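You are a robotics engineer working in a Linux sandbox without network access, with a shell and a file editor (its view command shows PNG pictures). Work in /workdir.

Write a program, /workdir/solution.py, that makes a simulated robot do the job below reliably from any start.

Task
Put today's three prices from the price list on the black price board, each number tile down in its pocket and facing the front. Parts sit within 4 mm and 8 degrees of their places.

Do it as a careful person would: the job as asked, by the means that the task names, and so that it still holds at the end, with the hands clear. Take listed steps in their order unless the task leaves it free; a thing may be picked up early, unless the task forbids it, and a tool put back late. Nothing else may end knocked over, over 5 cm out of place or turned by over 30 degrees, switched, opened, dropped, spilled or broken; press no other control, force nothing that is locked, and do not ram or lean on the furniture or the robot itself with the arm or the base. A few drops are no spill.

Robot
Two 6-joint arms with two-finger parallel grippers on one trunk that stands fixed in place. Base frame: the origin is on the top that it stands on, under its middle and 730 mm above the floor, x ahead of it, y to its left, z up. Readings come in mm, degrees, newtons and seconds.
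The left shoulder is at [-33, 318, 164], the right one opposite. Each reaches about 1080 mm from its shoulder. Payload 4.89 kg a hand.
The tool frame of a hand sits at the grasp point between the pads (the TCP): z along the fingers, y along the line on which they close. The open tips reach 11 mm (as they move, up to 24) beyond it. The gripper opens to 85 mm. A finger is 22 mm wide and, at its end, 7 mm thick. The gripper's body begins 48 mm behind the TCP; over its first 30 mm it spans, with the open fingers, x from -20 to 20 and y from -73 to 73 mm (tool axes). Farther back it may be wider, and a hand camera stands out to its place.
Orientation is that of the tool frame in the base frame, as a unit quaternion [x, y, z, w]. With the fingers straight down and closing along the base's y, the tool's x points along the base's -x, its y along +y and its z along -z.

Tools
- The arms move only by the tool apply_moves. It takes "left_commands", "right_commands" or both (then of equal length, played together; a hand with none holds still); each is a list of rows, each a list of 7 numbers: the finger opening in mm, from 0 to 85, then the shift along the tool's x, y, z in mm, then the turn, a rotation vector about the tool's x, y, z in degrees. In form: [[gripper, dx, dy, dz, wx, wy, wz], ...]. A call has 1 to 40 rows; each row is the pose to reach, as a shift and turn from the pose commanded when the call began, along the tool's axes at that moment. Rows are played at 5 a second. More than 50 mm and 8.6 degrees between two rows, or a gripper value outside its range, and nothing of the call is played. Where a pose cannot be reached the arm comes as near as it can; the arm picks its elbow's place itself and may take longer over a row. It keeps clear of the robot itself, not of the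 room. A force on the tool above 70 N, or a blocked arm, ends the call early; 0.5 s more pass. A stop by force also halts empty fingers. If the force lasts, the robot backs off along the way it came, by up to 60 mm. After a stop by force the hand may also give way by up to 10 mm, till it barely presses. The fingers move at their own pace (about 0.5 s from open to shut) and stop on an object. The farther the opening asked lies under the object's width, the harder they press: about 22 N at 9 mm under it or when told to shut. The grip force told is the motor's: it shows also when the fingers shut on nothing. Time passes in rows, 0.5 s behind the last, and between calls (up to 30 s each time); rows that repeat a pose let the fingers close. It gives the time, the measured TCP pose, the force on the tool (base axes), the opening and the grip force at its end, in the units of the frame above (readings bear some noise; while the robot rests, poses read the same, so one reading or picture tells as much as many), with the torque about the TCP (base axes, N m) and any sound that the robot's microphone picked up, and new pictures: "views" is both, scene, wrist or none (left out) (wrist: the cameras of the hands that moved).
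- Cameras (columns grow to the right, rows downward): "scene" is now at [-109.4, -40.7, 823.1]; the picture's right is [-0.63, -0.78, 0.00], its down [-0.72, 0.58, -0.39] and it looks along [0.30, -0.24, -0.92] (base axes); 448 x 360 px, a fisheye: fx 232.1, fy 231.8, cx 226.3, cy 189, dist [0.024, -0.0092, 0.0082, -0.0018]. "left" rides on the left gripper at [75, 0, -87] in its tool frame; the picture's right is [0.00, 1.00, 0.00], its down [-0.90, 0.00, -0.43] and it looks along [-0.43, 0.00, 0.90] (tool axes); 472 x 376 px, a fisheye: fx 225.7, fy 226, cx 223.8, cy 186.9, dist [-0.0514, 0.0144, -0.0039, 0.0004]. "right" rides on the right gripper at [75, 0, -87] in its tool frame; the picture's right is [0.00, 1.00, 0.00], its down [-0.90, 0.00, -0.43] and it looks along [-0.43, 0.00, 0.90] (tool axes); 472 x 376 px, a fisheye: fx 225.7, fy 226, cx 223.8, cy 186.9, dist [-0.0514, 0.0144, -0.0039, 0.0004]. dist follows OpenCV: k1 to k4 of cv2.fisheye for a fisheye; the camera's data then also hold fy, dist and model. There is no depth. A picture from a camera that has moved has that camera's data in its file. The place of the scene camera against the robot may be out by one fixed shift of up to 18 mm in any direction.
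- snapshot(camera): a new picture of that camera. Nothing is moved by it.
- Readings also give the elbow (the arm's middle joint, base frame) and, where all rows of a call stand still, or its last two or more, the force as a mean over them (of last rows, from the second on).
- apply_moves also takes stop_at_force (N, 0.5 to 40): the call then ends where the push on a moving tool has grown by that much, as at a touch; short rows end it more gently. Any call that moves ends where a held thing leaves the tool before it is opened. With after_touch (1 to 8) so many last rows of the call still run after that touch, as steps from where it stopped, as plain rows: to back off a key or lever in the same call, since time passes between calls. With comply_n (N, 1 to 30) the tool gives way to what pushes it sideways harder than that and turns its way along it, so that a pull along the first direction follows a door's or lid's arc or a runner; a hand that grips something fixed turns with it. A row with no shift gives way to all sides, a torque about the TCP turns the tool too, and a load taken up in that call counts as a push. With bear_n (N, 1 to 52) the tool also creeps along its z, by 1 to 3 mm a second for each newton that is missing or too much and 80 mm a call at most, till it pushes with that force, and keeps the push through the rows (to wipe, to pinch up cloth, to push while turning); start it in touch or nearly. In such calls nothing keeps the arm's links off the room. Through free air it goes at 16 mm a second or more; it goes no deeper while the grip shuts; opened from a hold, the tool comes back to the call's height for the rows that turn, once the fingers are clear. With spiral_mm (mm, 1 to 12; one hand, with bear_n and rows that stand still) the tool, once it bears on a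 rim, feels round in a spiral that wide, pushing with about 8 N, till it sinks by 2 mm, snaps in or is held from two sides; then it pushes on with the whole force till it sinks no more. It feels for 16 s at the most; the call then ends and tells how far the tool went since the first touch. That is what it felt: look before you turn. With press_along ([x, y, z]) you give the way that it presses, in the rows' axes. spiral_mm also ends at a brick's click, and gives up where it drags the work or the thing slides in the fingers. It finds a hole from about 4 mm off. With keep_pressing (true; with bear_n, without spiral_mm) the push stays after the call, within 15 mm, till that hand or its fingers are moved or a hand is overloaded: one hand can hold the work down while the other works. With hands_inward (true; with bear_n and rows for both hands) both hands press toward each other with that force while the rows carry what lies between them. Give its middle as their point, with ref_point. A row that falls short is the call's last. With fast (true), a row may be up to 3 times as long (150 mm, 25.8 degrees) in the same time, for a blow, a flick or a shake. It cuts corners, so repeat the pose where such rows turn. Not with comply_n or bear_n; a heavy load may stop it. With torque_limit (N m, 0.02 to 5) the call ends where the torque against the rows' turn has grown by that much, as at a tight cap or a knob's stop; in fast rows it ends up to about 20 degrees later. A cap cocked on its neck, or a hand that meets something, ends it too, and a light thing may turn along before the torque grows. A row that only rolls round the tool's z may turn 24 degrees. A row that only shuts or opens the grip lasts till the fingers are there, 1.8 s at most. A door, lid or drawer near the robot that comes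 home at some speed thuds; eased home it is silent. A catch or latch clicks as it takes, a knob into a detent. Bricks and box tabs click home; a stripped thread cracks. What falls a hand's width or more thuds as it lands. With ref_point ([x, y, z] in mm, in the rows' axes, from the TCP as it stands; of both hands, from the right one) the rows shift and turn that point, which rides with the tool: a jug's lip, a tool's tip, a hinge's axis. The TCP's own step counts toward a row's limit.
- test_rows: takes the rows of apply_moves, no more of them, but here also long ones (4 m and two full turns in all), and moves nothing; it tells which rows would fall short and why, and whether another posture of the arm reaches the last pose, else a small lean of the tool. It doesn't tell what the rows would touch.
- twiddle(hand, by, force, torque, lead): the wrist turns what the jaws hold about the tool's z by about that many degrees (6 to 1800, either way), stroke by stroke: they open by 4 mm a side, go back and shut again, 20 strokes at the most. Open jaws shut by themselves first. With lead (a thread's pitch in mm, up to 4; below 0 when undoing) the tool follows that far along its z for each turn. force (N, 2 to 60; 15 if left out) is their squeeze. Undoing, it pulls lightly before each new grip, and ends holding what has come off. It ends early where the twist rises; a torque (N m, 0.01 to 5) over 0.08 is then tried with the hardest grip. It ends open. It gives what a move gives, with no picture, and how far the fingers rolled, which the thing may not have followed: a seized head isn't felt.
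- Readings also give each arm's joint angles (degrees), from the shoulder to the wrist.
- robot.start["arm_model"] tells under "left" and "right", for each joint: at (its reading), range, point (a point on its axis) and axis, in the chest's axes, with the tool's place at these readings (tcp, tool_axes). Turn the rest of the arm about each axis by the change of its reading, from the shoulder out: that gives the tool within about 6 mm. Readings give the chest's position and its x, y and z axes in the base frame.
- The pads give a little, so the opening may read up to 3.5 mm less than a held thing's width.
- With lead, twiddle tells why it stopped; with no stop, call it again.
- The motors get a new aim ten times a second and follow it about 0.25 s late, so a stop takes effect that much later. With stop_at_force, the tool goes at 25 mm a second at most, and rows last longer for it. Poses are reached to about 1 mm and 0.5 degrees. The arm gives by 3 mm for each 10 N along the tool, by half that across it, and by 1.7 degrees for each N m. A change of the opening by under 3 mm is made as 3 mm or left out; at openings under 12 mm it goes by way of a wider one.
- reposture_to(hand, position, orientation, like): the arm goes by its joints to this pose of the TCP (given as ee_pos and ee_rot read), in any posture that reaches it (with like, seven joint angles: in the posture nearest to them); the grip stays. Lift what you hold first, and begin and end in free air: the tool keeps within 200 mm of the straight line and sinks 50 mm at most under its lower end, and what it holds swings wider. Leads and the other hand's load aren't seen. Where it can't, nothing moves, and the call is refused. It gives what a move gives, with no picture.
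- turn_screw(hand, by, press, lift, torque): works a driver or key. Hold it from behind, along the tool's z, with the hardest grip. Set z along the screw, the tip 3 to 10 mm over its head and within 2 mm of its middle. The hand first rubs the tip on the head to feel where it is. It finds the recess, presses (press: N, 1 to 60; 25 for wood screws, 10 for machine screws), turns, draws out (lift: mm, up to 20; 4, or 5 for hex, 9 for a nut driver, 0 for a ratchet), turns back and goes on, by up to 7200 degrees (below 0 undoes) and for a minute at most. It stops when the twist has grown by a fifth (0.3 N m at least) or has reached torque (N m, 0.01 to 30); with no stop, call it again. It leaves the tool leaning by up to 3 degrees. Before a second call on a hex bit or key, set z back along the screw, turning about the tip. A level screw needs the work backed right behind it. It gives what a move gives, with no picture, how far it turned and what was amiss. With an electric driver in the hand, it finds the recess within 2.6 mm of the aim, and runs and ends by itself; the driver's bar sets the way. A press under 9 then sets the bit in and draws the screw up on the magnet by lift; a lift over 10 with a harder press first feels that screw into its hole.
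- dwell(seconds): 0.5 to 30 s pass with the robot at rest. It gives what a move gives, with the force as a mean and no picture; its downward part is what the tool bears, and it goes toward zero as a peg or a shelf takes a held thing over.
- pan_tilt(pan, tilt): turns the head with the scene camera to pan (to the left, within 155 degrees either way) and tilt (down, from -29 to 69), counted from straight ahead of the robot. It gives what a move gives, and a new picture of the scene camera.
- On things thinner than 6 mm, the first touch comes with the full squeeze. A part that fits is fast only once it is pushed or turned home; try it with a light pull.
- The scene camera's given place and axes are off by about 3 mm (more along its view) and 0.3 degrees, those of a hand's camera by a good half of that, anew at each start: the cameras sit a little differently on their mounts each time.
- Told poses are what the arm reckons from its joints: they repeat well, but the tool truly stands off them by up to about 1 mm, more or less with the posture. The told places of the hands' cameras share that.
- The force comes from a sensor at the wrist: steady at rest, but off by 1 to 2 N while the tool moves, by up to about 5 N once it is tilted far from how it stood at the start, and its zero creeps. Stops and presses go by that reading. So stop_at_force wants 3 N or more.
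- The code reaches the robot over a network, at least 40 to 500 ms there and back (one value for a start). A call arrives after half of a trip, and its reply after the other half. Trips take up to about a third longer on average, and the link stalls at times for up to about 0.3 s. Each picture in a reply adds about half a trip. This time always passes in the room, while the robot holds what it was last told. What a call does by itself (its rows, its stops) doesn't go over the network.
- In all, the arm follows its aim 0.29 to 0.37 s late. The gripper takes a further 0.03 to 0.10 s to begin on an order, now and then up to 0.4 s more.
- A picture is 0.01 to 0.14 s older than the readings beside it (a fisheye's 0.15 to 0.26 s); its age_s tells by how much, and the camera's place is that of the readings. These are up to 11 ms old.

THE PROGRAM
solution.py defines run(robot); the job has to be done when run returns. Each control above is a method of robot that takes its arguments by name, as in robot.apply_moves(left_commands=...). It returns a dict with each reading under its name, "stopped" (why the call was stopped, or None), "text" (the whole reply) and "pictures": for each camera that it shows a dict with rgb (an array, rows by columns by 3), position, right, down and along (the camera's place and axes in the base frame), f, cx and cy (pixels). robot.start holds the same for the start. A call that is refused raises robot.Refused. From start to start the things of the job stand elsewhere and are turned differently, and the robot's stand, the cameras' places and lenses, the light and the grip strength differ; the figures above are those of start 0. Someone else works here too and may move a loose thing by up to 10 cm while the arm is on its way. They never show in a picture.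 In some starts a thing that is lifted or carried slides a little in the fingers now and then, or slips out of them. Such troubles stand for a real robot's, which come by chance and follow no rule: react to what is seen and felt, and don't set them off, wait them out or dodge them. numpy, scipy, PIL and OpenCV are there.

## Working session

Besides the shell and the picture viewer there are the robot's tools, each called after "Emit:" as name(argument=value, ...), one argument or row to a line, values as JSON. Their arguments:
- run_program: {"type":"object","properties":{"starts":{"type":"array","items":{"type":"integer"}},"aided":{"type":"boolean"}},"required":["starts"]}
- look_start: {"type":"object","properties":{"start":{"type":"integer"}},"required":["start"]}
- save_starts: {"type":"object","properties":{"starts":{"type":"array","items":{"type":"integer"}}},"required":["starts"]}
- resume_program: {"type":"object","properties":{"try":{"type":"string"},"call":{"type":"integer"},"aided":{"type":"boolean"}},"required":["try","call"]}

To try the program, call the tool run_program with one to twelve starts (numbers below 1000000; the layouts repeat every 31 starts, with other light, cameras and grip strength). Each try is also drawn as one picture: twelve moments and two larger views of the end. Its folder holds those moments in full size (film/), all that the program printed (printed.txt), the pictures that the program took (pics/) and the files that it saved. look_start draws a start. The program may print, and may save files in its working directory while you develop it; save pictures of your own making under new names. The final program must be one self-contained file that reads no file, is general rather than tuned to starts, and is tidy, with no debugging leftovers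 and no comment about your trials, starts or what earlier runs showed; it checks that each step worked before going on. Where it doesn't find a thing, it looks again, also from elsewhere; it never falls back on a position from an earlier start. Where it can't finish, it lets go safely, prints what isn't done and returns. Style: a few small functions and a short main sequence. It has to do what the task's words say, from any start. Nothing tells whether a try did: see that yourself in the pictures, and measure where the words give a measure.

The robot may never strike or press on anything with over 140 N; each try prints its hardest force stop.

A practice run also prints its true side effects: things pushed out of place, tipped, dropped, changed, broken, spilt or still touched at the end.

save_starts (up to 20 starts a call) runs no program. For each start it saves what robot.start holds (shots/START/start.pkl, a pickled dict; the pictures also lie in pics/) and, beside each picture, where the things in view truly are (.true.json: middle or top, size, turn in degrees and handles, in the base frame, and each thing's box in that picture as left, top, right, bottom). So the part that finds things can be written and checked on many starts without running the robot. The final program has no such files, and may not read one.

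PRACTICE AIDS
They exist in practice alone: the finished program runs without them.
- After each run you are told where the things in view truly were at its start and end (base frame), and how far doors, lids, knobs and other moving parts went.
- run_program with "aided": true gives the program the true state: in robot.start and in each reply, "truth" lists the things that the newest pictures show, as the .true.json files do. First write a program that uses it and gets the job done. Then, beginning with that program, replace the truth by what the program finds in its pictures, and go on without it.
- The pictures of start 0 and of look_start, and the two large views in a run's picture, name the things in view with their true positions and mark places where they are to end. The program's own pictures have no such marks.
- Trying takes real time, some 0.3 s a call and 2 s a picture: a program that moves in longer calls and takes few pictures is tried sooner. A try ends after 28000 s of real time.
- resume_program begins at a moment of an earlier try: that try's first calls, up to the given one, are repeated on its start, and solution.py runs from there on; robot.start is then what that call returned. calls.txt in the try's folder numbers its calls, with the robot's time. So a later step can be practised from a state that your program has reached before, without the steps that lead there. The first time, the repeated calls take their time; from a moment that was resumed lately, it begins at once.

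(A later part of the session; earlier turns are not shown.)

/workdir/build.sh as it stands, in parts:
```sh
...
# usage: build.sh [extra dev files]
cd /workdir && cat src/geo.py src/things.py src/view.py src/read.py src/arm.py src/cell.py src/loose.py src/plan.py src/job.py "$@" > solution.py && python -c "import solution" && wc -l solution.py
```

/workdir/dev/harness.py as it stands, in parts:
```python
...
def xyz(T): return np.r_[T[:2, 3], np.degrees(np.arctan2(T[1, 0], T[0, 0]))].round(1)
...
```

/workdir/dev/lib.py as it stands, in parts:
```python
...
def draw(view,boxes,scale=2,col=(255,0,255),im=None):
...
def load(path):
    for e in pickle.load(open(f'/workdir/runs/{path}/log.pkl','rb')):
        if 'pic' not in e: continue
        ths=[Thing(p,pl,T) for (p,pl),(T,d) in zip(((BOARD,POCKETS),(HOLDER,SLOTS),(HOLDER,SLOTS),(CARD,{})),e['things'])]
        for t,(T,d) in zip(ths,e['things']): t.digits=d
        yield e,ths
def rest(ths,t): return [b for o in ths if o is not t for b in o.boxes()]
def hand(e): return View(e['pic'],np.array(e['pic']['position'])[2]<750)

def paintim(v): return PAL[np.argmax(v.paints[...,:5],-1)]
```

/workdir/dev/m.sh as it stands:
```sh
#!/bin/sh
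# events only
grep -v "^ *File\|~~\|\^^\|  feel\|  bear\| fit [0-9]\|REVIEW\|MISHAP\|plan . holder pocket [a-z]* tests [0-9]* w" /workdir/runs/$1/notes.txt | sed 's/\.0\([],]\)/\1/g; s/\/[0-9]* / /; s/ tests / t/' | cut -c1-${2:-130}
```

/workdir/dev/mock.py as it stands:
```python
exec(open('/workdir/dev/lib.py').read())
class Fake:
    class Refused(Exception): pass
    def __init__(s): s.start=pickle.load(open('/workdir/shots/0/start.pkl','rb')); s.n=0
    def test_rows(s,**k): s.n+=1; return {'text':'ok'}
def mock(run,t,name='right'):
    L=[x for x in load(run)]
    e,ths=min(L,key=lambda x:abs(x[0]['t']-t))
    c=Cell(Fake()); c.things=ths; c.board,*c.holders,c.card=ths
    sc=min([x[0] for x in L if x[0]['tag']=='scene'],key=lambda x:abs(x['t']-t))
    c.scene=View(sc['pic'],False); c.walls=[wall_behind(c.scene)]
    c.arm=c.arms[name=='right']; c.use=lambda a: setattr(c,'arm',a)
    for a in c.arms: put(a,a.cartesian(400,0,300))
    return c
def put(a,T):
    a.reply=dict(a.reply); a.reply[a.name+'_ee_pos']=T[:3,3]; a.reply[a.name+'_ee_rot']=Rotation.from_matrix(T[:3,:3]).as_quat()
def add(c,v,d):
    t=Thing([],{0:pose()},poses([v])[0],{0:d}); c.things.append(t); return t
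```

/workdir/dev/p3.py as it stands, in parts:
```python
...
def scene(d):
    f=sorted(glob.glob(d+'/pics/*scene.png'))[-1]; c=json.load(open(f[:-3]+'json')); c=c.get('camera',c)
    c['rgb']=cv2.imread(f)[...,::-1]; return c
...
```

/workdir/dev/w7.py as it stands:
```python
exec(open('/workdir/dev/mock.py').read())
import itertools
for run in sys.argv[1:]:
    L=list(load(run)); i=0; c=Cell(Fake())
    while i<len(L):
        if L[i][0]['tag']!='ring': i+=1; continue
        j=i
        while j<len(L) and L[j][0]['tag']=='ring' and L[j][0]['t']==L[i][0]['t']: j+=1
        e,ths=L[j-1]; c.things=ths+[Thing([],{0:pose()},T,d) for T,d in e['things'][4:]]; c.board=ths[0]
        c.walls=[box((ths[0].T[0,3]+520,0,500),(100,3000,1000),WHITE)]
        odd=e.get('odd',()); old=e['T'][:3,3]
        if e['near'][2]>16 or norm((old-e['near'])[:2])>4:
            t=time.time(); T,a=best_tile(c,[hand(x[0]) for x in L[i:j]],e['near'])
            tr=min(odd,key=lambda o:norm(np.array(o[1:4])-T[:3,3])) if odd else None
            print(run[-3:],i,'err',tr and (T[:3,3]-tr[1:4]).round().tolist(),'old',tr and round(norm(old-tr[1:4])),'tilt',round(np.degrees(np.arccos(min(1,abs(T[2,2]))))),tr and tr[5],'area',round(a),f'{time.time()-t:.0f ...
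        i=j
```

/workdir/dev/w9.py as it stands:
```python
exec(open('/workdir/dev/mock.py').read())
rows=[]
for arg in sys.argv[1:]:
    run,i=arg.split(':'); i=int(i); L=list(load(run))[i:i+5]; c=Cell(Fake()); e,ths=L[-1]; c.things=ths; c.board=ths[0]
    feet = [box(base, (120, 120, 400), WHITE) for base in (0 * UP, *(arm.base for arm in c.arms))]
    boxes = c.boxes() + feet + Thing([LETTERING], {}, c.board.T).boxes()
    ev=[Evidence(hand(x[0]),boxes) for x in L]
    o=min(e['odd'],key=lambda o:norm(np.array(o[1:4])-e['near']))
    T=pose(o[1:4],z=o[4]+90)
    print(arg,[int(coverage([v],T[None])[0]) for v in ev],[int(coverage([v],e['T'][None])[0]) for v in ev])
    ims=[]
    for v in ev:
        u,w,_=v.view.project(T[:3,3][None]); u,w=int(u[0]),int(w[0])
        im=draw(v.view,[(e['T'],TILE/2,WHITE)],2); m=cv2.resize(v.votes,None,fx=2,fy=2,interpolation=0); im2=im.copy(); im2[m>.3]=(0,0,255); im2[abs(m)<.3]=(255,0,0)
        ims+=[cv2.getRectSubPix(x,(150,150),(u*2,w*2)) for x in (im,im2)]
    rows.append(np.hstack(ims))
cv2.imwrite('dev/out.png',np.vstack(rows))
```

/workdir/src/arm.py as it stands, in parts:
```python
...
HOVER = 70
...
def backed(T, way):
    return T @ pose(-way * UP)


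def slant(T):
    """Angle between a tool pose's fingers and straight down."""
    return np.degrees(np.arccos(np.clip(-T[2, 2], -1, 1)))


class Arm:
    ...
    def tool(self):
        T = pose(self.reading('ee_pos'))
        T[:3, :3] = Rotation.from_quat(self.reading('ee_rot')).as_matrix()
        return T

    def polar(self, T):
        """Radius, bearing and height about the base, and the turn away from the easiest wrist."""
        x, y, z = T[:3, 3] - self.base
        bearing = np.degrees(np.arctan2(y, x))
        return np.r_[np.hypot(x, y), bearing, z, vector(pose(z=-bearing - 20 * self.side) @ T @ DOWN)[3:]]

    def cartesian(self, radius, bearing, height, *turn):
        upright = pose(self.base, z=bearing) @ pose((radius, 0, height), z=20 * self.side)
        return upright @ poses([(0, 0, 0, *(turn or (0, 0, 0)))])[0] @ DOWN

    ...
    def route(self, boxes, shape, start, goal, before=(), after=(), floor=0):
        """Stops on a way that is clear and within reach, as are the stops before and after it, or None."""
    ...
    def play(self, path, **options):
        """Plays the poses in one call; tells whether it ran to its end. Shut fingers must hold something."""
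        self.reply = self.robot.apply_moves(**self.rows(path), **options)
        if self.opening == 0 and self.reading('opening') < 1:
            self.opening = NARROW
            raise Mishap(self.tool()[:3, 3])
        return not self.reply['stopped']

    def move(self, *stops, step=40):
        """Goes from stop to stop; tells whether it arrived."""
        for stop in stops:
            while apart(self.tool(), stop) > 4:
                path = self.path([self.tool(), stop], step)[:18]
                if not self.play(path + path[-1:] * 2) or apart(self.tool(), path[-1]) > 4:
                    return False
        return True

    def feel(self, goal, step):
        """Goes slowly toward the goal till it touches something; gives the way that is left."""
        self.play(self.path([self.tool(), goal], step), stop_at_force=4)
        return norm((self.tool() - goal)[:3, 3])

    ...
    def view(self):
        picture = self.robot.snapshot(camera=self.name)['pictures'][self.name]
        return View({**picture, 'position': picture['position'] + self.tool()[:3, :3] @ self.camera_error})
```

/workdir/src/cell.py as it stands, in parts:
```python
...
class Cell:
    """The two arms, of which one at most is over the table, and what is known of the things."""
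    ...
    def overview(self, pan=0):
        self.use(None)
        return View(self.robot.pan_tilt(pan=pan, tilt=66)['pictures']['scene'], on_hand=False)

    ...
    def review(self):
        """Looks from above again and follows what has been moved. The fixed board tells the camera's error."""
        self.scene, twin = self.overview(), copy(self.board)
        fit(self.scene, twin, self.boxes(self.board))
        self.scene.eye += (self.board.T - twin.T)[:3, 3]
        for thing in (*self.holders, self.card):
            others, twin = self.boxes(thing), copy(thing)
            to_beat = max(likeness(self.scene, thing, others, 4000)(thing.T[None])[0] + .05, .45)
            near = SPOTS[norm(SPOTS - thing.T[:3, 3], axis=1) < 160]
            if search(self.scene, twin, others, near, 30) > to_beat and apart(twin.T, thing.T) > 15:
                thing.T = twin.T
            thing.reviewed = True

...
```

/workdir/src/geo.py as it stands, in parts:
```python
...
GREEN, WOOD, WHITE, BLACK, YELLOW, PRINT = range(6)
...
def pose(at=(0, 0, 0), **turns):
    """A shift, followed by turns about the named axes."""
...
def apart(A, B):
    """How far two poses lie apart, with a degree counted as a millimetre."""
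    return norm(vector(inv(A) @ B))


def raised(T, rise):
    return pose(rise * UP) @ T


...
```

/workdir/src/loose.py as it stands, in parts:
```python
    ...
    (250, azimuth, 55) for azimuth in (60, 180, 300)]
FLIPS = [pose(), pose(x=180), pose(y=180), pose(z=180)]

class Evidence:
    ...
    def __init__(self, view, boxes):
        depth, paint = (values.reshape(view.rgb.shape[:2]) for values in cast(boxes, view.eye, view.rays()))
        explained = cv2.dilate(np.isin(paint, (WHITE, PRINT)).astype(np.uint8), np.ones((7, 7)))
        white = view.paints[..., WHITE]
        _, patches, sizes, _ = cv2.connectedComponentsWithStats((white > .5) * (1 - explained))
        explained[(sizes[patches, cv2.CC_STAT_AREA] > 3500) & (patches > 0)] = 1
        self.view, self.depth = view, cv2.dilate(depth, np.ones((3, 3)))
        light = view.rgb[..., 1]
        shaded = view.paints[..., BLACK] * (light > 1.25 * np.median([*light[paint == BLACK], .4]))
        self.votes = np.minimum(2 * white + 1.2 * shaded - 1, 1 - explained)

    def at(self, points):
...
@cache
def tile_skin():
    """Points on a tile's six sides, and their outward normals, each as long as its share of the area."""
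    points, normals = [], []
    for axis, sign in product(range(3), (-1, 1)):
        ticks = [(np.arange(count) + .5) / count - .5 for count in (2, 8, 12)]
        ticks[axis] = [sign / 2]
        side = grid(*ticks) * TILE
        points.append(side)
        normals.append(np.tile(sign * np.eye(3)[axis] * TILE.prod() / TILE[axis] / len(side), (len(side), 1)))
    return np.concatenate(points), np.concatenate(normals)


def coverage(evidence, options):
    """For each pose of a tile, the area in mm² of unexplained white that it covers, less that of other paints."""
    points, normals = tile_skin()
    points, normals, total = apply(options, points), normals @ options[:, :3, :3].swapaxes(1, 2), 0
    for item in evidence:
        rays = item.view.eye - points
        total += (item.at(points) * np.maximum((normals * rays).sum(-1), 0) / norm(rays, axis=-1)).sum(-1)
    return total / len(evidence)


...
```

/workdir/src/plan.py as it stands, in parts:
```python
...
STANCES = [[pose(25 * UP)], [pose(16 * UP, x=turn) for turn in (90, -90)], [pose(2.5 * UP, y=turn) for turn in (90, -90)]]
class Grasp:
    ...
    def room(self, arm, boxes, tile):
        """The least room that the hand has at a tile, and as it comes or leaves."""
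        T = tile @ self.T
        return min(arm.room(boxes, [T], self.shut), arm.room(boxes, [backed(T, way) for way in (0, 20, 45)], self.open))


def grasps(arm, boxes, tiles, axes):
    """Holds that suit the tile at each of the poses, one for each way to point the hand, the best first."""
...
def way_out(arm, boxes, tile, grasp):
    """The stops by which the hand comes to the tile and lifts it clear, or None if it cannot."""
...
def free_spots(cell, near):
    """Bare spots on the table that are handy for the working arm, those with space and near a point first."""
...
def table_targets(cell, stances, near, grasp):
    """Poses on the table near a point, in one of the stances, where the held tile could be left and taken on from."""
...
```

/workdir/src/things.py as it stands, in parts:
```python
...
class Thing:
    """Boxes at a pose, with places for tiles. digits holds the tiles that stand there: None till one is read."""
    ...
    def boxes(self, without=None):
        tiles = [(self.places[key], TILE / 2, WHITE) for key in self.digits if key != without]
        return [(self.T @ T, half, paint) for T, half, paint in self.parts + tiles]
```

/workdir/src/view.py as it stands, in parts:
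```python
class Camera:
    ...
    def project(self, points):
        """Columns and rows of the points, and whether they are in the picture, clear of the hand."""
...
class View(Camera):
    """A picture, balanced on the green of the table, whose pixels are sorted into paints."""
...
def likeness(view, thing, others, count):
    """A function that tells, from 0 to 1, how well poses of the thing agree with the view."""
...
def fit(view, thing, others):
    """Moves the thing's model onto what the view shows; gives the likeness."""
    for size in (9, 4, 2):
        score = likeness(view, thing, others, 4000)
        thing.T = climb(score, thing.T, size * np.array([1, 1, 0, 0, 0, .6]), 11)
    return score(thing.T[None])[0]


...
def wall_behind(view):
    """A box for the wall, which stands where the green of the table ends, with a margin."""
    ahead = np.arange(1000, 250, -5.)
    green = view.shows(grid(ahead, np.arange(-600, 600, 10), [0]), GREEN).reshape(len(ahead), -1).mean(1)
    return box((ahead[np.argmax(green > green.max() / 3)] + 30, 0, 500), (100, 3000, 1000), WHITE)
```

```bash
cd /workdir; export OMP_NUM_THREADS=1 OPENBLAS_NUM_THREADS=1; python - <<'E'
s=open('src/loose.py').read()
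s=s.replace("""        shaded = view.paints[..., BLACK] * (light > 1.25 * np.median([*light[paint == BLACK], .4]))
        self.votes = np.minimum(2 * white + 1.2 * shaded - 1, 1 - explained)
""","""        shaded = np.where(light > 1.25 * np.median([*light[paint == BLACK], .4]), 1.2, KK)
        self.votes = np.minimum(2 * white + shaded * view.paints[..., BLACK] - 1, 1 - explained)
""").replace("FLIPS = [","import os; KK=float(os.environ.get('KK',.7))\nFLIPS = [")
open('src/loose.py','w').write(s)
E
R="019_start99 019_start113 019_start127 019_start100 019_start101 016_start95"
KK=.7 python dev/w7.py $R > /tmp/a1.txt 2>&1 & KK=.9 python dev/w7.py $R > /tmp/a2.txt 2>&1; wait; paste <(cut -c1-70 /tmp/a1.txt) <(cut -d' ' -f4- /tmp/a2.txt)
```

```text
t99 23 err [-1.0, -0.0, 0.0] old 1 tilt 0 0 area 565 5s	[-1.0, -0.0, 0.0] old 1 tilt 0 0 area 565 5s
t99 30 err [-1.0, -1.0, 1.0] old 2 tilt 0 0 area 483 5s	[-1.0, -1.0, 1.0] old 2 tilt 0 0 area 484 5s
t99 36 err [-1.0, -1.0, 2.0] old 7 tilt 0 0 area 236 5s	[-0.0, -1.0, 2.0] old 7 tilt 0 0 area 255 5s
t99 47 err [1.0, -3.0, 3.0] old 15 tilt 0 0 area 180 5s	[0.0, -2.0, 1.0] old 15 tilt 0 0 area 213 5s
113 29 err [-2.0, 6.0, 5.0] old 15 tilt 24 0 area 159 5s	[1.0, -0.0, 1.0] old 15 tilt 0 0 area 198 5s
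127 29 err [1.0, -10.0, 10.0] old 14 tilt 90 9 area 203 5s	[1.0, 3.0, 4.0] old 14 tilt 17 9 area 246 5s
127 34 err [-0.0, 1.0, 0.0] old 1 tilt 90 90 area 624 5s	[-0.0, 1.0, 0.0] old 1 tilt 90 90 area 625 5s
127 51 err [1.0, 1.0, 0.0] old 1 tilt 0 0 area 684 5s	[1.0, 1.0, 0.0] old 1 tilt 0 0 area 684 5s
127 67 err [-6.0, 3.0, 1.0] old 6 tilt 19 180 area 117 5s	[-4.0, -1.0, 5.0] old 6 tilt 23 180 area 132 5s
100 35 err [-0.0, -0.0, 0.0] old 1 tilt 90 90 area 288 5s	[-1.0, -1.0, 0.0] old 1 tilt 90 90 area 288 5s
101 21 err [-1.0, -1.0, -0.0] old 1 tilt 90 90 area 1364 5s	[-1.0, -1.0, -0.0] old 1 tilt 90 90 area 1364 5s
101 37 err [-93.0, 235.0, -46.0] old 257 tilt 15 90 area 0 5s	[-93.0, 235.0, -46.0] old 257 tilt 15 90 area 0 5s
101 42 err [73.0, 321.0, 12.0] old 329 tilt 77 90 area 85 5s	[73.0, 326.0, 8.0] old 329 tilt 84 90 area 91 5s
101 47 err [57.0, 299.0, 19.0] old 490 tilt 88 90 area 16 5s	[66.0, 318.0, 8.0] old 490 tilt 64 90 area 52 5s
101 54 err [-2.0, -2.0, 3.0] old 4 tilt 13 8 area 285 5s	[0.0, 4.0, 11.0] old 4 tilt 60 8 area 294 5s
101 59 err [-1.0, -3.0, 0.0] old 3 tilt 0 0 area 491 5s	[-1.0, -3.0, 0.0] old 3 tilt 0 0 area 491 5s
101 65 err [-0.0, -1.0, 3.0] old 3 tilt 0 0 area 225 5s	[2.0, 5.0, 3.0] old 3 tilt 85 0 area 246 5s
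101 76 err [0.0, -0.0, -0.0] old 0 tilt 0 0 area 398 5s	[0.0, -0.0, -0.0] old 0 tilt 0 0 area 398 5s
t95 23 err [1.0, -0.0, 1.0] old 1 tilt 0 0 area 341 5s	[1.0, -0.0, 1.0] old 1 tilt 0 0 area 341 5s
t95 29 err [0.0, -1.0, 1.0] old 1 tilt 65 68 area 484 5s	[0.0, -1.0, 1.0] old 1 tilt 65 68 area 484 5s
t95 41 err [1.0, -1.0, 1.0] old 2 tilt 0 0 area 335 5s	[1.0, -1.0, 1.0] old 2 tilt 0 0 area 337 5s
t95 50 err [-0.0, -1.0, -1.0] old 1 tilt 90 90 area 1399 4s	[-0.0, -1.0, -1.0] old 1 tilt 90 90 area 1399 5s
t95 60 err [-0.0, -1.0, -0.0] old 1 tilt 90 90 area 1376 5s	[-0.0, -1.0, -0.0] old 1 tilt 90 90 area 1376 4s
t95 77 err [-0.0, 0.0, 4.0] old 2 tilt 63 62 area 191 5s	[-3.0, -1.0, 5.0] old 2 tilt 86 62 area 194 5s
```

```bash
cd /workdir; export OMP_NUM_THREADS=1 OPENBLAS_NUM_THREADS=1; python - <<'E'
s=open('src/loose.py').read()
a=s.index("        light = view.rgb[..., 1]\n"); b=s.index("@cache\ndef tile_skin")
s=s[:a]+'''        light, black = view.rgb[..., 1], view.paints[..., BLACK]
        self.dark = black * (light < 1.25 * np.median([*light[paint == BLACK], .4]))
        self.votes = np.minimum(2 * white + 1.2 * black - .2 * self.dark - 1, 1 - explained)

    def at(self, points, lit=1):
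        """The votes on a tile's being at the points; none where they are hidden. Only a lit side cannot look dark."""
        u, v, seen = self.view.project(points)
        pixels = np.rint(v).astype(int), np.rint(u).astype(int)
        seen &= norm(points - self.view.eye, axis=-1) < self.depth[pixels] + 3
        return (self.votes[pixels] - lit * self.dark[pixels]) * seen


'''+s[b:]
s=s.replace("""    for item in evidence:
        rays = item.view.eye - points
        total += (item.at(points) *""","""    lit = np.clip(normals[..., 2] / norm(normals, axis=-1), KK, 1)
    for item in evidence:
        rays = item.view.eye - points
        total += (item.at(points, lit) *""")
open('src/loose.py','w').write(s)
E
R="019_start99 019_start113 019_start127 019_start100 019_start101 016_start95"
KK=.1 python dev/w7.py $R > /tmp/a1.txt 2>&1 & KK=.25 python dev/w7.py $R > /tmp/a2.txt 2>&1; wait; paste <(cut -c1-70 /tmp/a1.txt) <(cut -d' ' -f4- /tmp/a2.txt) | sed 's/\.0\([],]\)/\1/g' | grep -v "area [4-9][0-9][0-9]\|area 1[0-9][0-9][0-9]"
```

```text
t99 36 err [0, -1, 2] old 7 tilt 0 0 area 251 5s	[-0, -0, 1] old 7 tilt 0 0 area 235 5s
t99 47 err [1, -2, 2] old 15 tilt 0 0 area 209 5s	[1, -3, 2] old 15 tilt 0 0 area 180 5s
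113 29 err [1, -0, 1] old 15 tilt 0 0 area 195 5s	[1, -1, 2] old 15 tilt 0 0 area 161 5s
127 29 err [-1, -9, 10] old 14 tilt 78 9 area 247 5s	[-2, -9, 10] old 14 tilt 79 9 area 239 5s
127 67 err [2, 1, -2] old 6 tilt 0 180 area 98 5s	[-4, 0, 3] old 6 tilt 15 180 area 111 5s
100 35 err [-0, -0, 0] old 1 tilt 90 90 area 288 5s	[-1, -1, 0] old 1 tilt 90 90 area 287 5s
101 37 err [-93, 235, -46] old 257 tilt 15 90 area 0 5s	[-93, 235, -46] old 257 tilt 15 90 area 0 5s
101 42 err [77, 317, 6] old 329 tilt 90 90 area 85 5s	[71, 319, 14] old 329 tilt 83 90 area 79 5s
101 47 err [52, 488, -22] old 490 tilt 0 90 area 10 5s	[57, 489, -23] old 490 tilt 15 90 area 12 5s
101 54 err [-0, 2, 10] old 4 tilt 90 8 area 246 5s	[-0, 0, 1] old 4 tilt 0 8 area 266 5s
101 65 err [-1, -1, 2] old 3 tilt 0 0 area 228 5s	[-1, -0, 3] old 3 tilt 0 0 area 220 5s
101 76 err [0, -0, -0] old 0 tilt 0 0 area 398 5s	[0, -0, -0] old 0 tilt 0 0 area 398 5s
t95 23 err [1, -0, 1] old 1 tilt 0 0 area 341 5s	[1, -0, 1] old 1 tilt 0 0 area 341 5s
t95 41 err [1, -1, 1] old 2 tilt 0 0 area 338 5s	[1, -1, 1] old 2 tilt 0 0 area 336 5s
t95 77 err [-1, 2, 4] old 2 tilt 57 62 area 183 6s	[-0, 0, 3] old 2 tilt 61 62 area 186 6s
```

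```bash
cd /workdir; export OMP_NUM_THREADS=1 OPENBLAS_NUM_THREADS=1; KK=.2 python dev/w9.py 019_start127:29 019_start101:54 019_start127:67; dev/m.sh 019_start127 170 | grep -A4 -m3 "DROP"
```

```text
019_start127:29 [589, 185, 99, 0, 121] [673, 198, 111, -7, 208]
019_start101:54 [590, 218, 162, 0, 299] [597, 265, 223, 0, 333]
019_start127:67 [371, -71, -30, 4, 142] [428, -30, -9, 24, 148]
219 DROP right [237, -268, 87]
262 FIT_TILE 29 5 [237, -268, 35] [235, -280, 49] [0.2, 0.97, 0.13] 208
262   TRUE {('eight', 237, -271, 38, -90, 9)}
284   turned [0.2, 0.97, 0.13] None
284 plan None tile STANCE0 right t11 w 5.0 slant 39 area 167 lift 1 to [345, -690, 25]
--
409 DROP right [450, -629, 119]
445 FIT_TILE 45 5 [449, -628, 15] [450, -628, 25] [0, 0, 1] 670
445   TRUE {('eight', 450, -629, 25, 134, 0)}
445   turned [-0, 0, 1] 8
445 plan 8 tile pocket right t3 w 5.0 slant 0 area 550 lift 1 to [237, -268, 33]
467 DROP right [450, -627, 170]
503 FIT_TILE 51 5 [450, -627, 15] [453, -623, 25] [0, 0, 1] 684
503   TRUE {('eight', 452, -624, 25, 135, 0)}
503   turned [-0, -0, 1] 8
503 plan 8 tile pocket right t3 w 5.0 slant 0 area 550 lift 1 to [237, -268, 33]
```

View /workdir/dev/out.png

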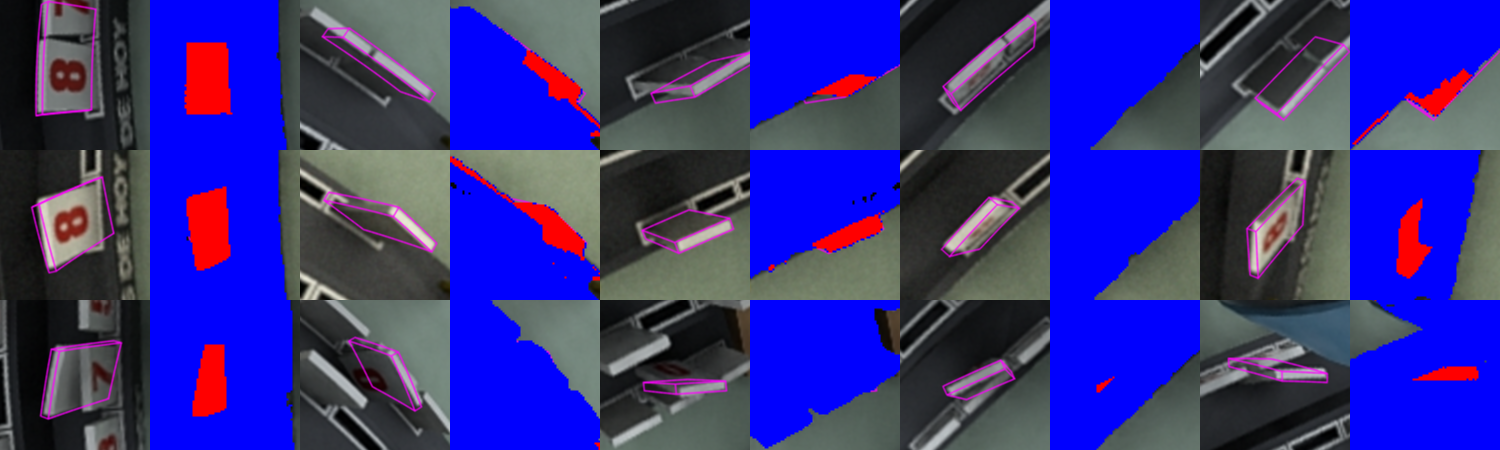

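```bash
cd /workdir; grep -H "SHORT" runs/01[569]*/notes.txt | sed 's/runs\///; s/\/notes.txt//; s/\.[0-9]\([],]\)/\1/g' | cut -c1-190 | awk '{k=$1 $4 $5; if(c[k]++<1) print}' | head -24; dev/m.sh 019_start143 150 | sed -n 1,22p
```

```text
015_start11:336/26   SHORT right [550, -300, 109, -0, -155, -0] [488, -306, 125, 20, -166, -4] 45.2 stopped in row 10 (right hand): the arm was blocked (hand on something outside); the comma
015_start19:394/28   SHORT right [565, -451, 116, -46, 173, 0] [548, -430, 117, -54, 171, 0] 18.0 stopped in row 10 (right hand): the force on the tool passed its limit at 70 N (the readings
015_start19:410/28   SHORT right [578, -449, 132, 127, 127, -0] [542, -470, 129, 116, 131, 6] 18.0 stopped in row 12 (right hand): the force on the tool passed its limit at 93 N (the reading
015_start19:413/28   SHORT right [415, -341, 172, 78, 136, -17] [413, -344, 175, 77, 137, -19] 18.0 None
015_start29:230/23   SHORT left [237, -347, 127, 127, 127, -0] [236, -346, 122, 127, 127, 0] 18.0 None
016_start112:1745/97   SHORT right [280, -21, 635, -175, 0, 38] [274, -21, 623, -175, 0, 38] 16.6 None
016_start112:1748/97   SHORT right [286, -21, 651, -175, 0, 38] [274, -21, 623, -175, 0, 38] 16.6 None
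016_start96:1599/109   SHORT right [-173, -281, 597, 162, -77, -0] [-172, -278, 601, 162, -77, -0] 16.8 None
016_start97:765/109   SHORT right [97, -298, 139, 151, -30, 70] [99, -296, 142, 152, -31, 70] 18.0 None
016_start98:1356/102   SHORT left [90, -174, 52, 100, 100, -41] [90, -175, 61, 100, 99, -42] 50.0 None
019_start100:462/39   SHORT right [335, -332, 562, 3, 180, 0] [334, -326, 561, -2, -179, 0] 18.0 None
019_start101:239/25   SHORT left [445, 230, 372, 16, 169, -4] [446, 228, 375, 16, 169, -3] 44.8 None
019_start101:298/31   SHORT right [131, -256, 115, 173, 1, -46] [133, -256, 111, 174, 1, -45] 4.8 None
019_start101:1025/98   SHORT left [336, -129, 199, 127, 127, -0] [337, -128, 195, 127, 127, 0] 18.1 None
019_start113:1543/114   SHORT right [-173, -281, 597, 162, -77, 0] [-172, -279, 594, 162, -77, 0] 16.8 None
019_start143:765/74   SHORT left [137, -197, 162, 126, 127, -0] [137, -195, 159, -126, -127, -0] 18.0 None
019_start99:412/41   SHORT right [237, -268, 128, 114, -124, -17] [233, -268, 126, 112, -124, -19] 4.7 None
019_start99:1306/106   SHORT right [-173, -281, 597, 162, -77, 0] [-172, -278, 594, 162, -77, 0] 16.9 None
12 survey [[90.7, -181.9, 2.5], [229.4, -306, 11.2], [101.4, 229, -32.7], [353.7, 15.3, 14.4]]
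39 calib left [-0.33, 1.53, 0] [86.8, -198.6, -0]
55 read holder True -43321000
86 calib right [0.55, -0.19, 0] [87.5, -197.9, 0.1]
134 read holder True --N876655
137 prices 24501900875
248 DROP right [290, -315, 170]
292 FIT_TILE 27 5 [290, -315, 33] [273, -316, 20] [1, 0, 0] 1326
292   TRUE {('five', 271, -315, 21, 6, 90)}
292   turned [-1, -0, 0] 5
306 plan 5 tile STANCE0 left t1 NONE
319 plan 5 tile STANCE1 left t2 NONE
325 plan 5 tile STANCE2 right t21 w 32.0 slant 0 area 110 lift 1 to [435, -330, 2]
376 FIT_TILE 32 4 [435, -330, 15] [434, -331, 2] [1, 0, 0] 1459
376   TRUE {('five', 434, -329, 3, 45, 90), ('five', 271, -315, 21, 6, 90)}
376   turned [-1, 0, 0] 5
394 plan 5 tile STANCE0 left t2 NONE
408 plan 5 tile STANCE1 left t76 NONE
424 plan 5 tile STANCE2 right t7 w 32.0 slant 0 area 110 lift 1 to [465, -435, 2]
459 FIT_TILE 36 4 [465, -435, 15] [464, -435, -0] [0.97, 0.22, 0.08] 1479
459   TRUE {('five', 464, -434, 3, 46, 90), ('five', 434, -329, 3, 45, 90)}
459   turned [-0.97, -0.22, -0.08] 5
```

```bash
cd /workdir; export OMP_NUM_THREADS=1 OPENBLAS_NUM_THREADS=1; python - <<'E'
s=open('src/loose.py').read()
s=s.replace("import os; KK=float(os.environ.get('KK',.7))\n","").replace("KK, 1)",".2, 1)")
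open('src/loose.py','w').write(s)
s=open('src/arm.py').read()
a=s.index("            while apart(self.tool(), stop) > 4:"); b=s.index("    def feel(")
s=s[:a]+'''            for _ in range(6):
                if apart(self.tool(), stop) < 4:
                    break
                path = self.path([self.tool(), stop], step)[:18]
                if not self.play(path + path[-1:] * 2) or apart(self.tool(), path[-1]) > 15:
                    return False
            else:
                return False
        return True

'''+s[b:]
open('src/arm.py','w').write(s)
E
dev/m.sh 019_start143 150 | sed -n 23,30p
cat > dev/w10.py <<'E'
exec(open('/workdir/dev/mock.py').read())
c=mock('019_start143',376)
print([xyz(t.T).tolist() for t in c.things], c.walls[0][0][0,3]-50)
e=[x[0] for x in load('019_start143') if x[0]['tag']=='ring' and 370<x[0]['t']<380][-1]
T=max((e['T']@f for f in FLIPS),key=lambda T:-T[2,0]); print(T.round(2))
for f in (pose(),pose(x=180)):
    t=Thing([],{0:pose()},T@f,{0:5}); 
    print('spots',[s[:2].tolist() for s in free_spots(c,T[:3,3])])
    gs=grasps(c.arm,c.boxes(),[t.T],range(3))
    print([(g.opening-13,round(slant(t.T@g.T)),round(slant(g.T)),len(list(table_targets(c,STANCES[0],T[:3,3],g))),bool(way_out(c.arm,c.boxes(),t.T,g))) for g in gs if slant(g.T)<50])
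im=c.scene.camera['rgb'][...,::-1].copy(); cv2.imwrite('dev/out.png',cv2.resize(im,None,fx=2,fy=2))
E
python dev/w10.py
```

```text
459 plan 5 tile STANCE0 right t0 NONE
459 plan 5 tile STANCE1 right t0 NONE
459 plan 5 tile STANCE2 right t0 NONE
459 SETBACK a loose tile lies where the fingers cannot take it
469 read board True -78--------
469 plan None holder STANCE0 right t35 w 5.0 slant 30 area 283 lift 1 to [360, -555, 25]
520 FIT_TILE 41 5 [360, -555, 15] [360, -557, 25] [0, 0, 1] 669
520   TRUE {('nine', 361, -556, 25, 135, 0)}
[[87.5, -197.9, 0.1], [236.6, -326.4, 11.7], [107.8, 210.8, -33.5], [363.9, -1.2, 11.7]] 545.0
[[  -0.     -0.71   -0.71  434.05]
 [   0.     -0.71    0.71 -330.57]
 [  -1.      0.      0.      2.5 ]
 [   0.      0.      0.      1.  ]]
spots [[435.0, -330.0], [435.0, -420.0], [405.0, -495.0], [375.0, -570.0], [465.0, -555.0]]
[(np.float64(32.0), 45, 45, 18, False)]
spots [[435.0, -330.0], [435.0, -420.0], [405.0, -495.0], [375.0, -570.0], [465.0, -555.0]]
[]
```

View /workdir/dev/out.png

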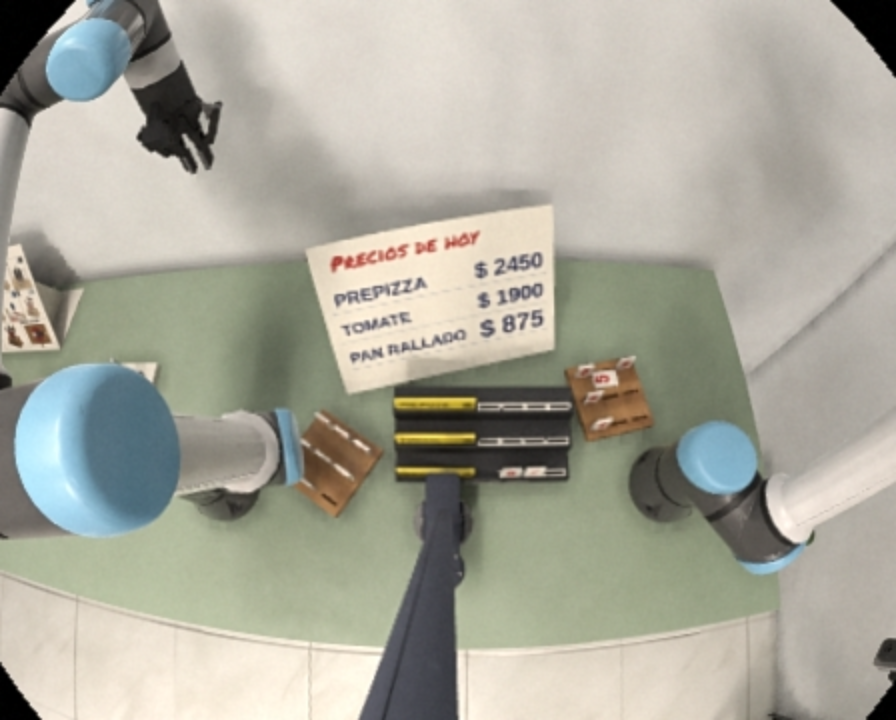

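```bash
cd /workdir; export OMP_NUM_THREADS=1 OPENBLAS_NUM_THREADS=1; cat >> dev/w10.py <<'E'
t=T; g=[g for g in grasps(c.arm,c.boxes(),[t],range(3)) if slant(g.T)<50][0]; a=c.arm; B=c.boxes(); G=t@g.T
print('polar',a.polar(G).round(), 'hover room',a.room(B,[backed(G,70)],g.open), 'route',a.route(B,g.open,a.tool(),backed(G,70)) is not None, 'start room',a.room(B,[a.tool()],g.open))
for lift in ([raised(G, HOVER)], [raised(G, 17), backed(raised(G, 17), HOVER - 17)]): print(a.room(B, a.path([raised(G, 17), *lift], 10), g.load))
put(a,a.cartesian(400,-20,400)); print(bool(way_out(a,B,t,g)))
E
python dev/w10.py | tail -4; grep -n "STANCE\|t[0-9]* NONE" runs/019_start143/notes.txt | head -0
```

```text
polar [371.  17.  24. -54.  21. 129.] hover room 0.0 route False start room 14.764901401436532
0.0
0.0
False
```

```bash
cd /workdir; grep -n "fit [0-9]* holder\|REVIEW\|calib" runs/019_start143/notes.txt | tail -22 | cut -c1-120 | awk 'NR<=3 || NR%3==0'; grep "read holder" runs/019_start143/notes.txt
```

```text
159:1032/95 fit 86 holder 0.92 [233.7, -322.9, 11.2] d [-0.1, 0.7, -0.3]
160:1060/98 fit 87 holder 0.94 [235.1, -324.2, 11.4] d [1.4, -1.3, 0.2]
170:1082/103 REVIEW [[86.9, -198.0, 0.1], [235.1, -324.2, 11.4], [132.5, 195.8, -67.2], [363.9, -1.2, 11.7], [464.5, -43
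181:1124/108 fit 98 holder 0.7 [121.3, 197.0, -58.1] d [-11.2, 1.2, 9.1]
184:1140/109 fit 101 holder 0.68 [119.6, 200.4, -51.6] d [-12.9, 4.6, 15.6]
188:1163/115 fit 104 holder 0.63 [116.0, 184.6, -63.9] d [-16.5, -11.2, 3.3]
191:1177/117 fit 107 holder 0.45 [139.7, 183.9, -50.1] d [7.2, -11.9, 17.1]
195:1198/122 fit 110 holder 0.78 [98.5, 209.7, -43.6] d [-34.0, 13.9, 23.6]
198:1212/124 fit 113 holder 0.44 [139.7, 182.3, -48.3] d [7.2, -13.5, 18.9]
55/10 read holder True -43321000
134/15 read holder True --N876655
977/90 read holder True --33-----
1060/98 read holder True -----66-5
1140/109 read holder False --33-----
1177/117 read holder False --33-----
1212/124 read holder False --33-----
```

```bash
cd /workdir; export OMP_NUM_THREADS=1 OPENBLAS_NUM_THREADS=1; cat > dev/w11.py <<'E'
exec(open('/workdir/dev/mock.py').read())
L=list(load(sys.argv[1])); ims=[]
for i in map(int,sys.argv[2:]):
    e,ths=L[i]; v=hand(e); im=draw(v,[b for t in ths[1:3] for b in t.boxes()],1)
    ims.append(np.vstack([cv2.resize(x,(400,320)) for x in (im,paintim(v))]))
cv2.imwrite('dev/out.png',np.hstack(ims))
E
python dev/w11.py 019_start143 88 98 104 110; sed -n 161,170p runs/019_start143/notes.txt | cut -c1-100
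```

```text
1060/98 read holder True -----66-5
1075/99 plan 5 tile STANCE0 right tests 1 NONE
1075/99 plan 5 tile STANCE1 right tests 0 NONE
1075/99 plan 5 tile STANCE2 right tests 0 NONE
1075/99 SETBACK a loose tile lies where the fingers cannot take it
1075/99 plan 5 tile STANCE0 right tests 0 NONE
1075/99 plan 5 tile STANCE1 right tests 0 NONE
1075/99 plan 5 tile STANCE2 right tests 0 NONE
1075/99 SETBACK a loose tile lies where the fingers cannot take it
1082/103 REVIEW [[86.9, -198.0, 0.1], [235.1, -324.2, 11.4], [132.5, 195.8, -67.2], [363.9, -1.2, 11
```

View /workdir/dev/out.png

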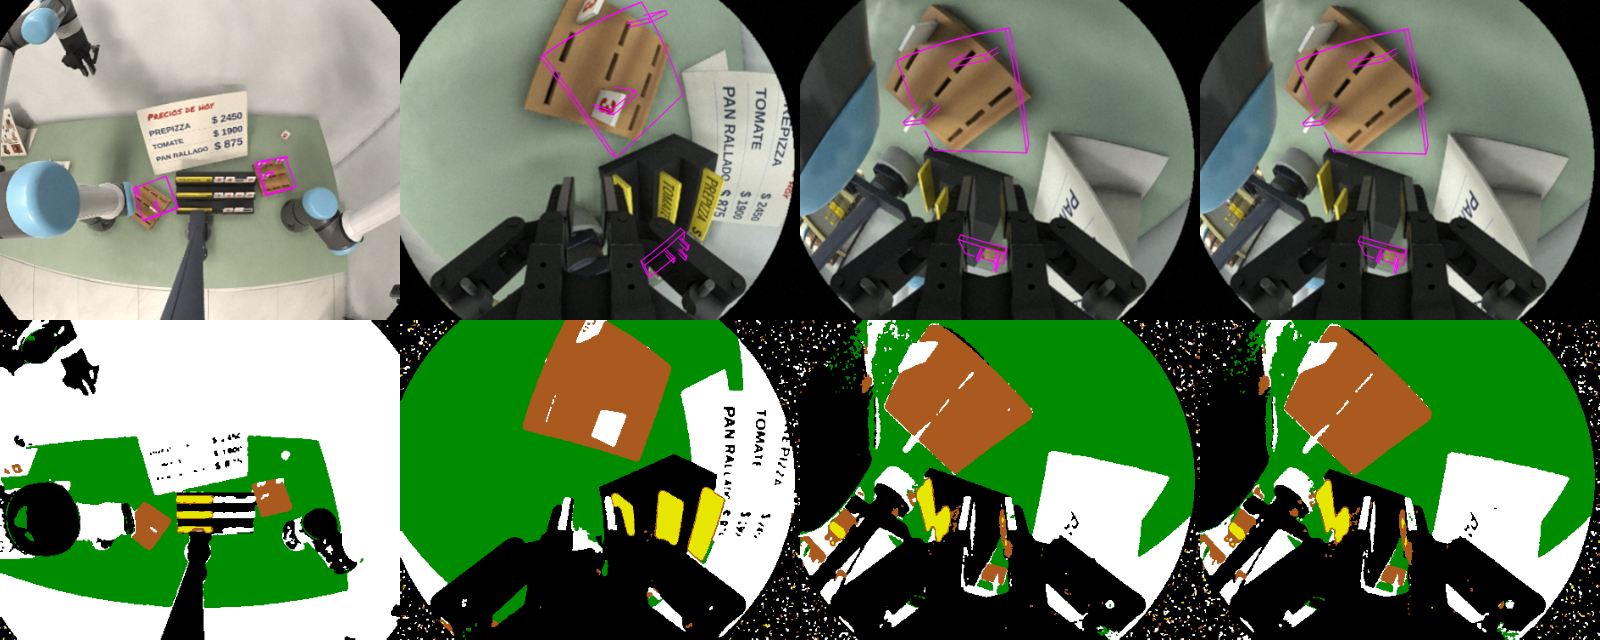

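```bash
cd /workdir; export OMP_NUM_THREADS=1 OPENBLAS_NUM_THREADS=1; cat dev/w6.py; python - <<'E'
s=open('src/cell.py').read()
s=s.replace("""            others, twin = self.boxes(thing), copy(thing)
            to_beat = max(likeness(self.scene, thing, others, 4000)(thing.T[None])[0] + .05, .45)
""","""            others, twin = self.boxes(thing), Thing(thing.parts, {}, thing.T)
            to_beat = max(likeness(self.scene, twin, others, 4000)(thing.T[None])[0] + .05, .45)
""")
open('src/cell.py','w').write(s)
E
```

```text
exec(open('/workdir/dev/lib.py').read())
# review on logged overviews: likeness in place, best by search, and when the belief is shifted
rng=np.random.default_rng(1)
for run in ('016_start112','016_start98','016_start95','016_start96','016_start117'):
    L=[x for x in load(run)]; idx=[i for i,x in enumerate(L) if x[0]['tag']=='scene']
    for i in idx[::max(1,len(idx)//2)]+idx[-1:]:
        e,_=L[i]; ths=L[i-1][1]
        for t,(T,d) in zip(ths,e['things']): t.digits=d
        v=View(e['pic'],False); wall=[wall_behind(v)]; out=[]
        for t in ths[1:]:
            o=rest(ths,t)+wall; near=SPOTS[norm(SPOTS-t.T[:3,3],axis=1)<160]
            s00=likeness(v,t,o,4000)(t.T[None])[0]
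            a=copy(t); s0=fit(v,a,o); b=copy(t); s1=search(v,b,o,near,30)
            c=copy(t); an=rng.uniform(0,6.3); r=rng.uniform(20,100); c.T=pose((r*np.cos(an),r*np.sin(an),0))@t.T@pose(z=rng.uniform(-15,15)); T0=c.T
            s20=likeness(v,c,o,4000)(c.T[None])[0]
            s3=search(v,c,o,SPOTS[norm(SPOTS-T0[:3,3],axis=1)<160],30)
            out.append(f'{s00:.2f} {s0:.2f}/{apart(a.T,t.T):.0f} {s1:.2f}/{apart(b.T,t.T):.0f} [{r:.0f}: {s20:.2f} {s3:.2f}/{apart(c.T,t.T):.0f}]')
        print(run[-3:],round(e['t']),' | '.join(out),flush=True)
```

```bash
cd /workdir; export OMP_NUM_THREADS=1 OPENBLAS_NUM_THREADS=1; cat > dev/w6.py <<'E'
exec(open('/workdir/dev/mock.py').read())
# review on logged overviews: unmoved belief, and belief shifted by 20..100 mm
rng=np.random.default_rng(1)
for run in sys.argv[1:]:
    L=[x for x in load(run)]; idx=[i for i,x in enumerate(L) if x[0]['tag']=='scene']; out=[]
    for i in sorted(set(idx[:1]+idx[len(idx)//2:][:1]+idx[-1:])):
        j=max(k for k in range(i) if L[k][0]['tag']!='scene'); e=L[i][0]
        for moved in (None,rng.integers(1,4)):
            c=Cell(Fake()); ths=[copy(t) for t in L[j][1]]
            for t,(T,d) in zip(ths,e['things']): t.digits=d
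            c.things=ths; c.board,*c.holders,c.card=ths; true=[t.T for t in ths]
            c.overview=lambda: View(e['pic'],False); c.walls=[wall_behind(c.overview())]
            if moved:
                an=rng.uniform(0,6.3); r=rng.uniform(20,100); ths[moved].T=pose((r*np.cos(an),r*np.sin(an),0))@ths[moved].T@pose(z=rng.uniform(-15,15))
            c.review()
            out.append((f'[{moved}:{r:.0f}]' if moved else '')+'/'.join(f'{apart(t.T,T):.0f}' for t,T in zip(ths[1:],true[1:])))
    print(run[-3:],' '.join(out),flush=True)
E
python dev/w6.py 019_start143 019_start99 019_start100 019_start101 019_start113 019_start127 > /tmp/a & python dev/w6.py 016_start112 016_start98 016_start95 016_start96 016_start117 016_start97 >/tmp/b; wait; cat /tmp/a /tmp/b
```

```text
143 0/0/0 [2:32]0/8/0 0/0/0 [2:54]0/6/0 0/43/0 [1:22]2/43/0
t99 0/0/0 [2:46]0/3/0 0/0/0 [1:31]2/0/0 0/0/0 [1:41]3/0/0
100 0/17/23 [1:98]14/17/23 0/17/0 [1:63]14/18/0 0/15/0 [3:61]0/15/1
101 0/17/21 [1:82]15/17/21 0/0/0 [3:62]0/0/19 0/0/0 [3:71]0/0/18
113 0/0/0 [1:87]3/0/0 0/0/0 [2:80]0/8/0 0/0/0 [2:83]0/8/0
127 0/0/0 [3:35]0/0/4 0/0/0 [1:90]4/0/0 0/0/0 [3:21]0/0/4
112 0/0/0 [2:32]0/3/0 0/0/0 [2:54]0/4/0 0/0/0 [1:22]2/0/0
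t98 0/0/0 [2:46]0/6/0 0/0/0 [1:31]5/0/0 0/0/0 [1:41]2/0/0
t95 0/0/0 [1:98]4/0/0 0/0/0 [1:63]2/0/0 0/0/0 [3:61]0/0/6
t96 0/0/0 [1:82]7/0/0 0/0/0 [3:62]0/0/5 0/0/0 [3:71]0/0/9
117 0/0/0 [1:87]5/0/0 0/0/0 [2:80]0/4/0 0/0/0 [2:83]0/3/0
t97 0/0/0 [3:35]0/0/7 0/0/0 [1:90]2/0/0
```

```bash
cd /workdir; export OMP_NUM_THREADS=1 OPENBLAS_NUM_THREADS=1; for r in 019_start100 019_start101; do grep -m1 survey runs/$r/notes.txt; grep "calib" runs/$r/notes.txt | head -2;  grep -m1 "fit [0-9]* card" runs/$r/notes.txt; grep REVIEW runs/$r/notes.txt | head -2| cut -c1-150; done; cat > dev/w11.py <<'E'
exec(open('/workdir/dev/mock.py').read())
ims=[]
for run in sys.argv[1:]:
    L=list(load(run)); i=[i for i,x in enumerate(L) if x[0]['tag']=='scene'][0]; e=L[i][0]; ths=L[i-1][1]
    v=View(e['pic'],False); tw=copy(ths[0]); s=fit(v,tw,rest(ths,ths[0])); print(s,(ths[0].T-tw.T)[:3,3].round(),xyz(tw.T))
    v.eye+=(ths[0].T-tw.T)[:3,3]; v.camera=dict(v.camera,position=v.eye)
    ims.append(draw(v,[b for t in ths for b in t.boxes()],3)[200:800,300:1100])
cv2.imwrite('dev/out.png',np.hstack(ims))
E
python dev/w11.py 019_start100 019_start101
```

```text
16/7 survey [[234.3, -244.3, 2.7], [363.1, 129.4, -0.8], [300.9, -415.7, 17.1], [537.5, -205.0, 7.4]]
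44/9 calib left [-1.27, 0.19, 0.0] [237.5, -248.7, 0.2]
79/12 calib right [-0.12, 1.15, 0.0] [237.1, -248.4, -0.3]
117/14 fit 22 card 0.71 [554.8, -216.3, 9.6] d [17.3, -11.3, 2.2]
378/28 REVIEW [[237.1, -248.4, -0.3], [372.1, 121.6, -0.9], [310.9, -427.3, 15.6], [534.2, -206.4, 8.1]]
579/53 REVIEW [[237.1, -248.4, -0.3], [372.1, 121.6, -0.9], [310.9, -427.3, 15.6], [534.2, -206.4, 8.1], [405.1, -21.3, 162.1]]
13/6 survey [[226.7, -250.6, 2.0], [183.5, 168.7, -21.2], [250.2, -378.6, -20.4], [447.1, -155.6, 1.6]]
42/8 calib left [1.23, 2.28, 0.0] [237.3, -248.7, 0.1]
84/11 calib right [-1.37, 2.82, 0.0] [236.5, -248.3, -0.2]
94/11 fit 18 card 0.7 [465.4, -163.5, 2.5] d [18.3, -7.9, 0.9]
122/15 REVIEW [[236.5, -248.3, -0.2], [193.3, 168.7, -20.6], [265.5, -378.5, -21.1], [449.6, -150.8, 1.5]]
316/35 REVIEW [[236.5, -248.3, -0.2], [193.3, 168.7, -20.6], [265.5, -378.5, -21.1], [449.6, -150.8, 1.5]]
0.6582142123698229 [-1. -3.  0.] [ 238.5 -245.3    3.8]
0.5903977940964664 [1. 5. 0.] [ 235.1 -253.2    4.5]
```

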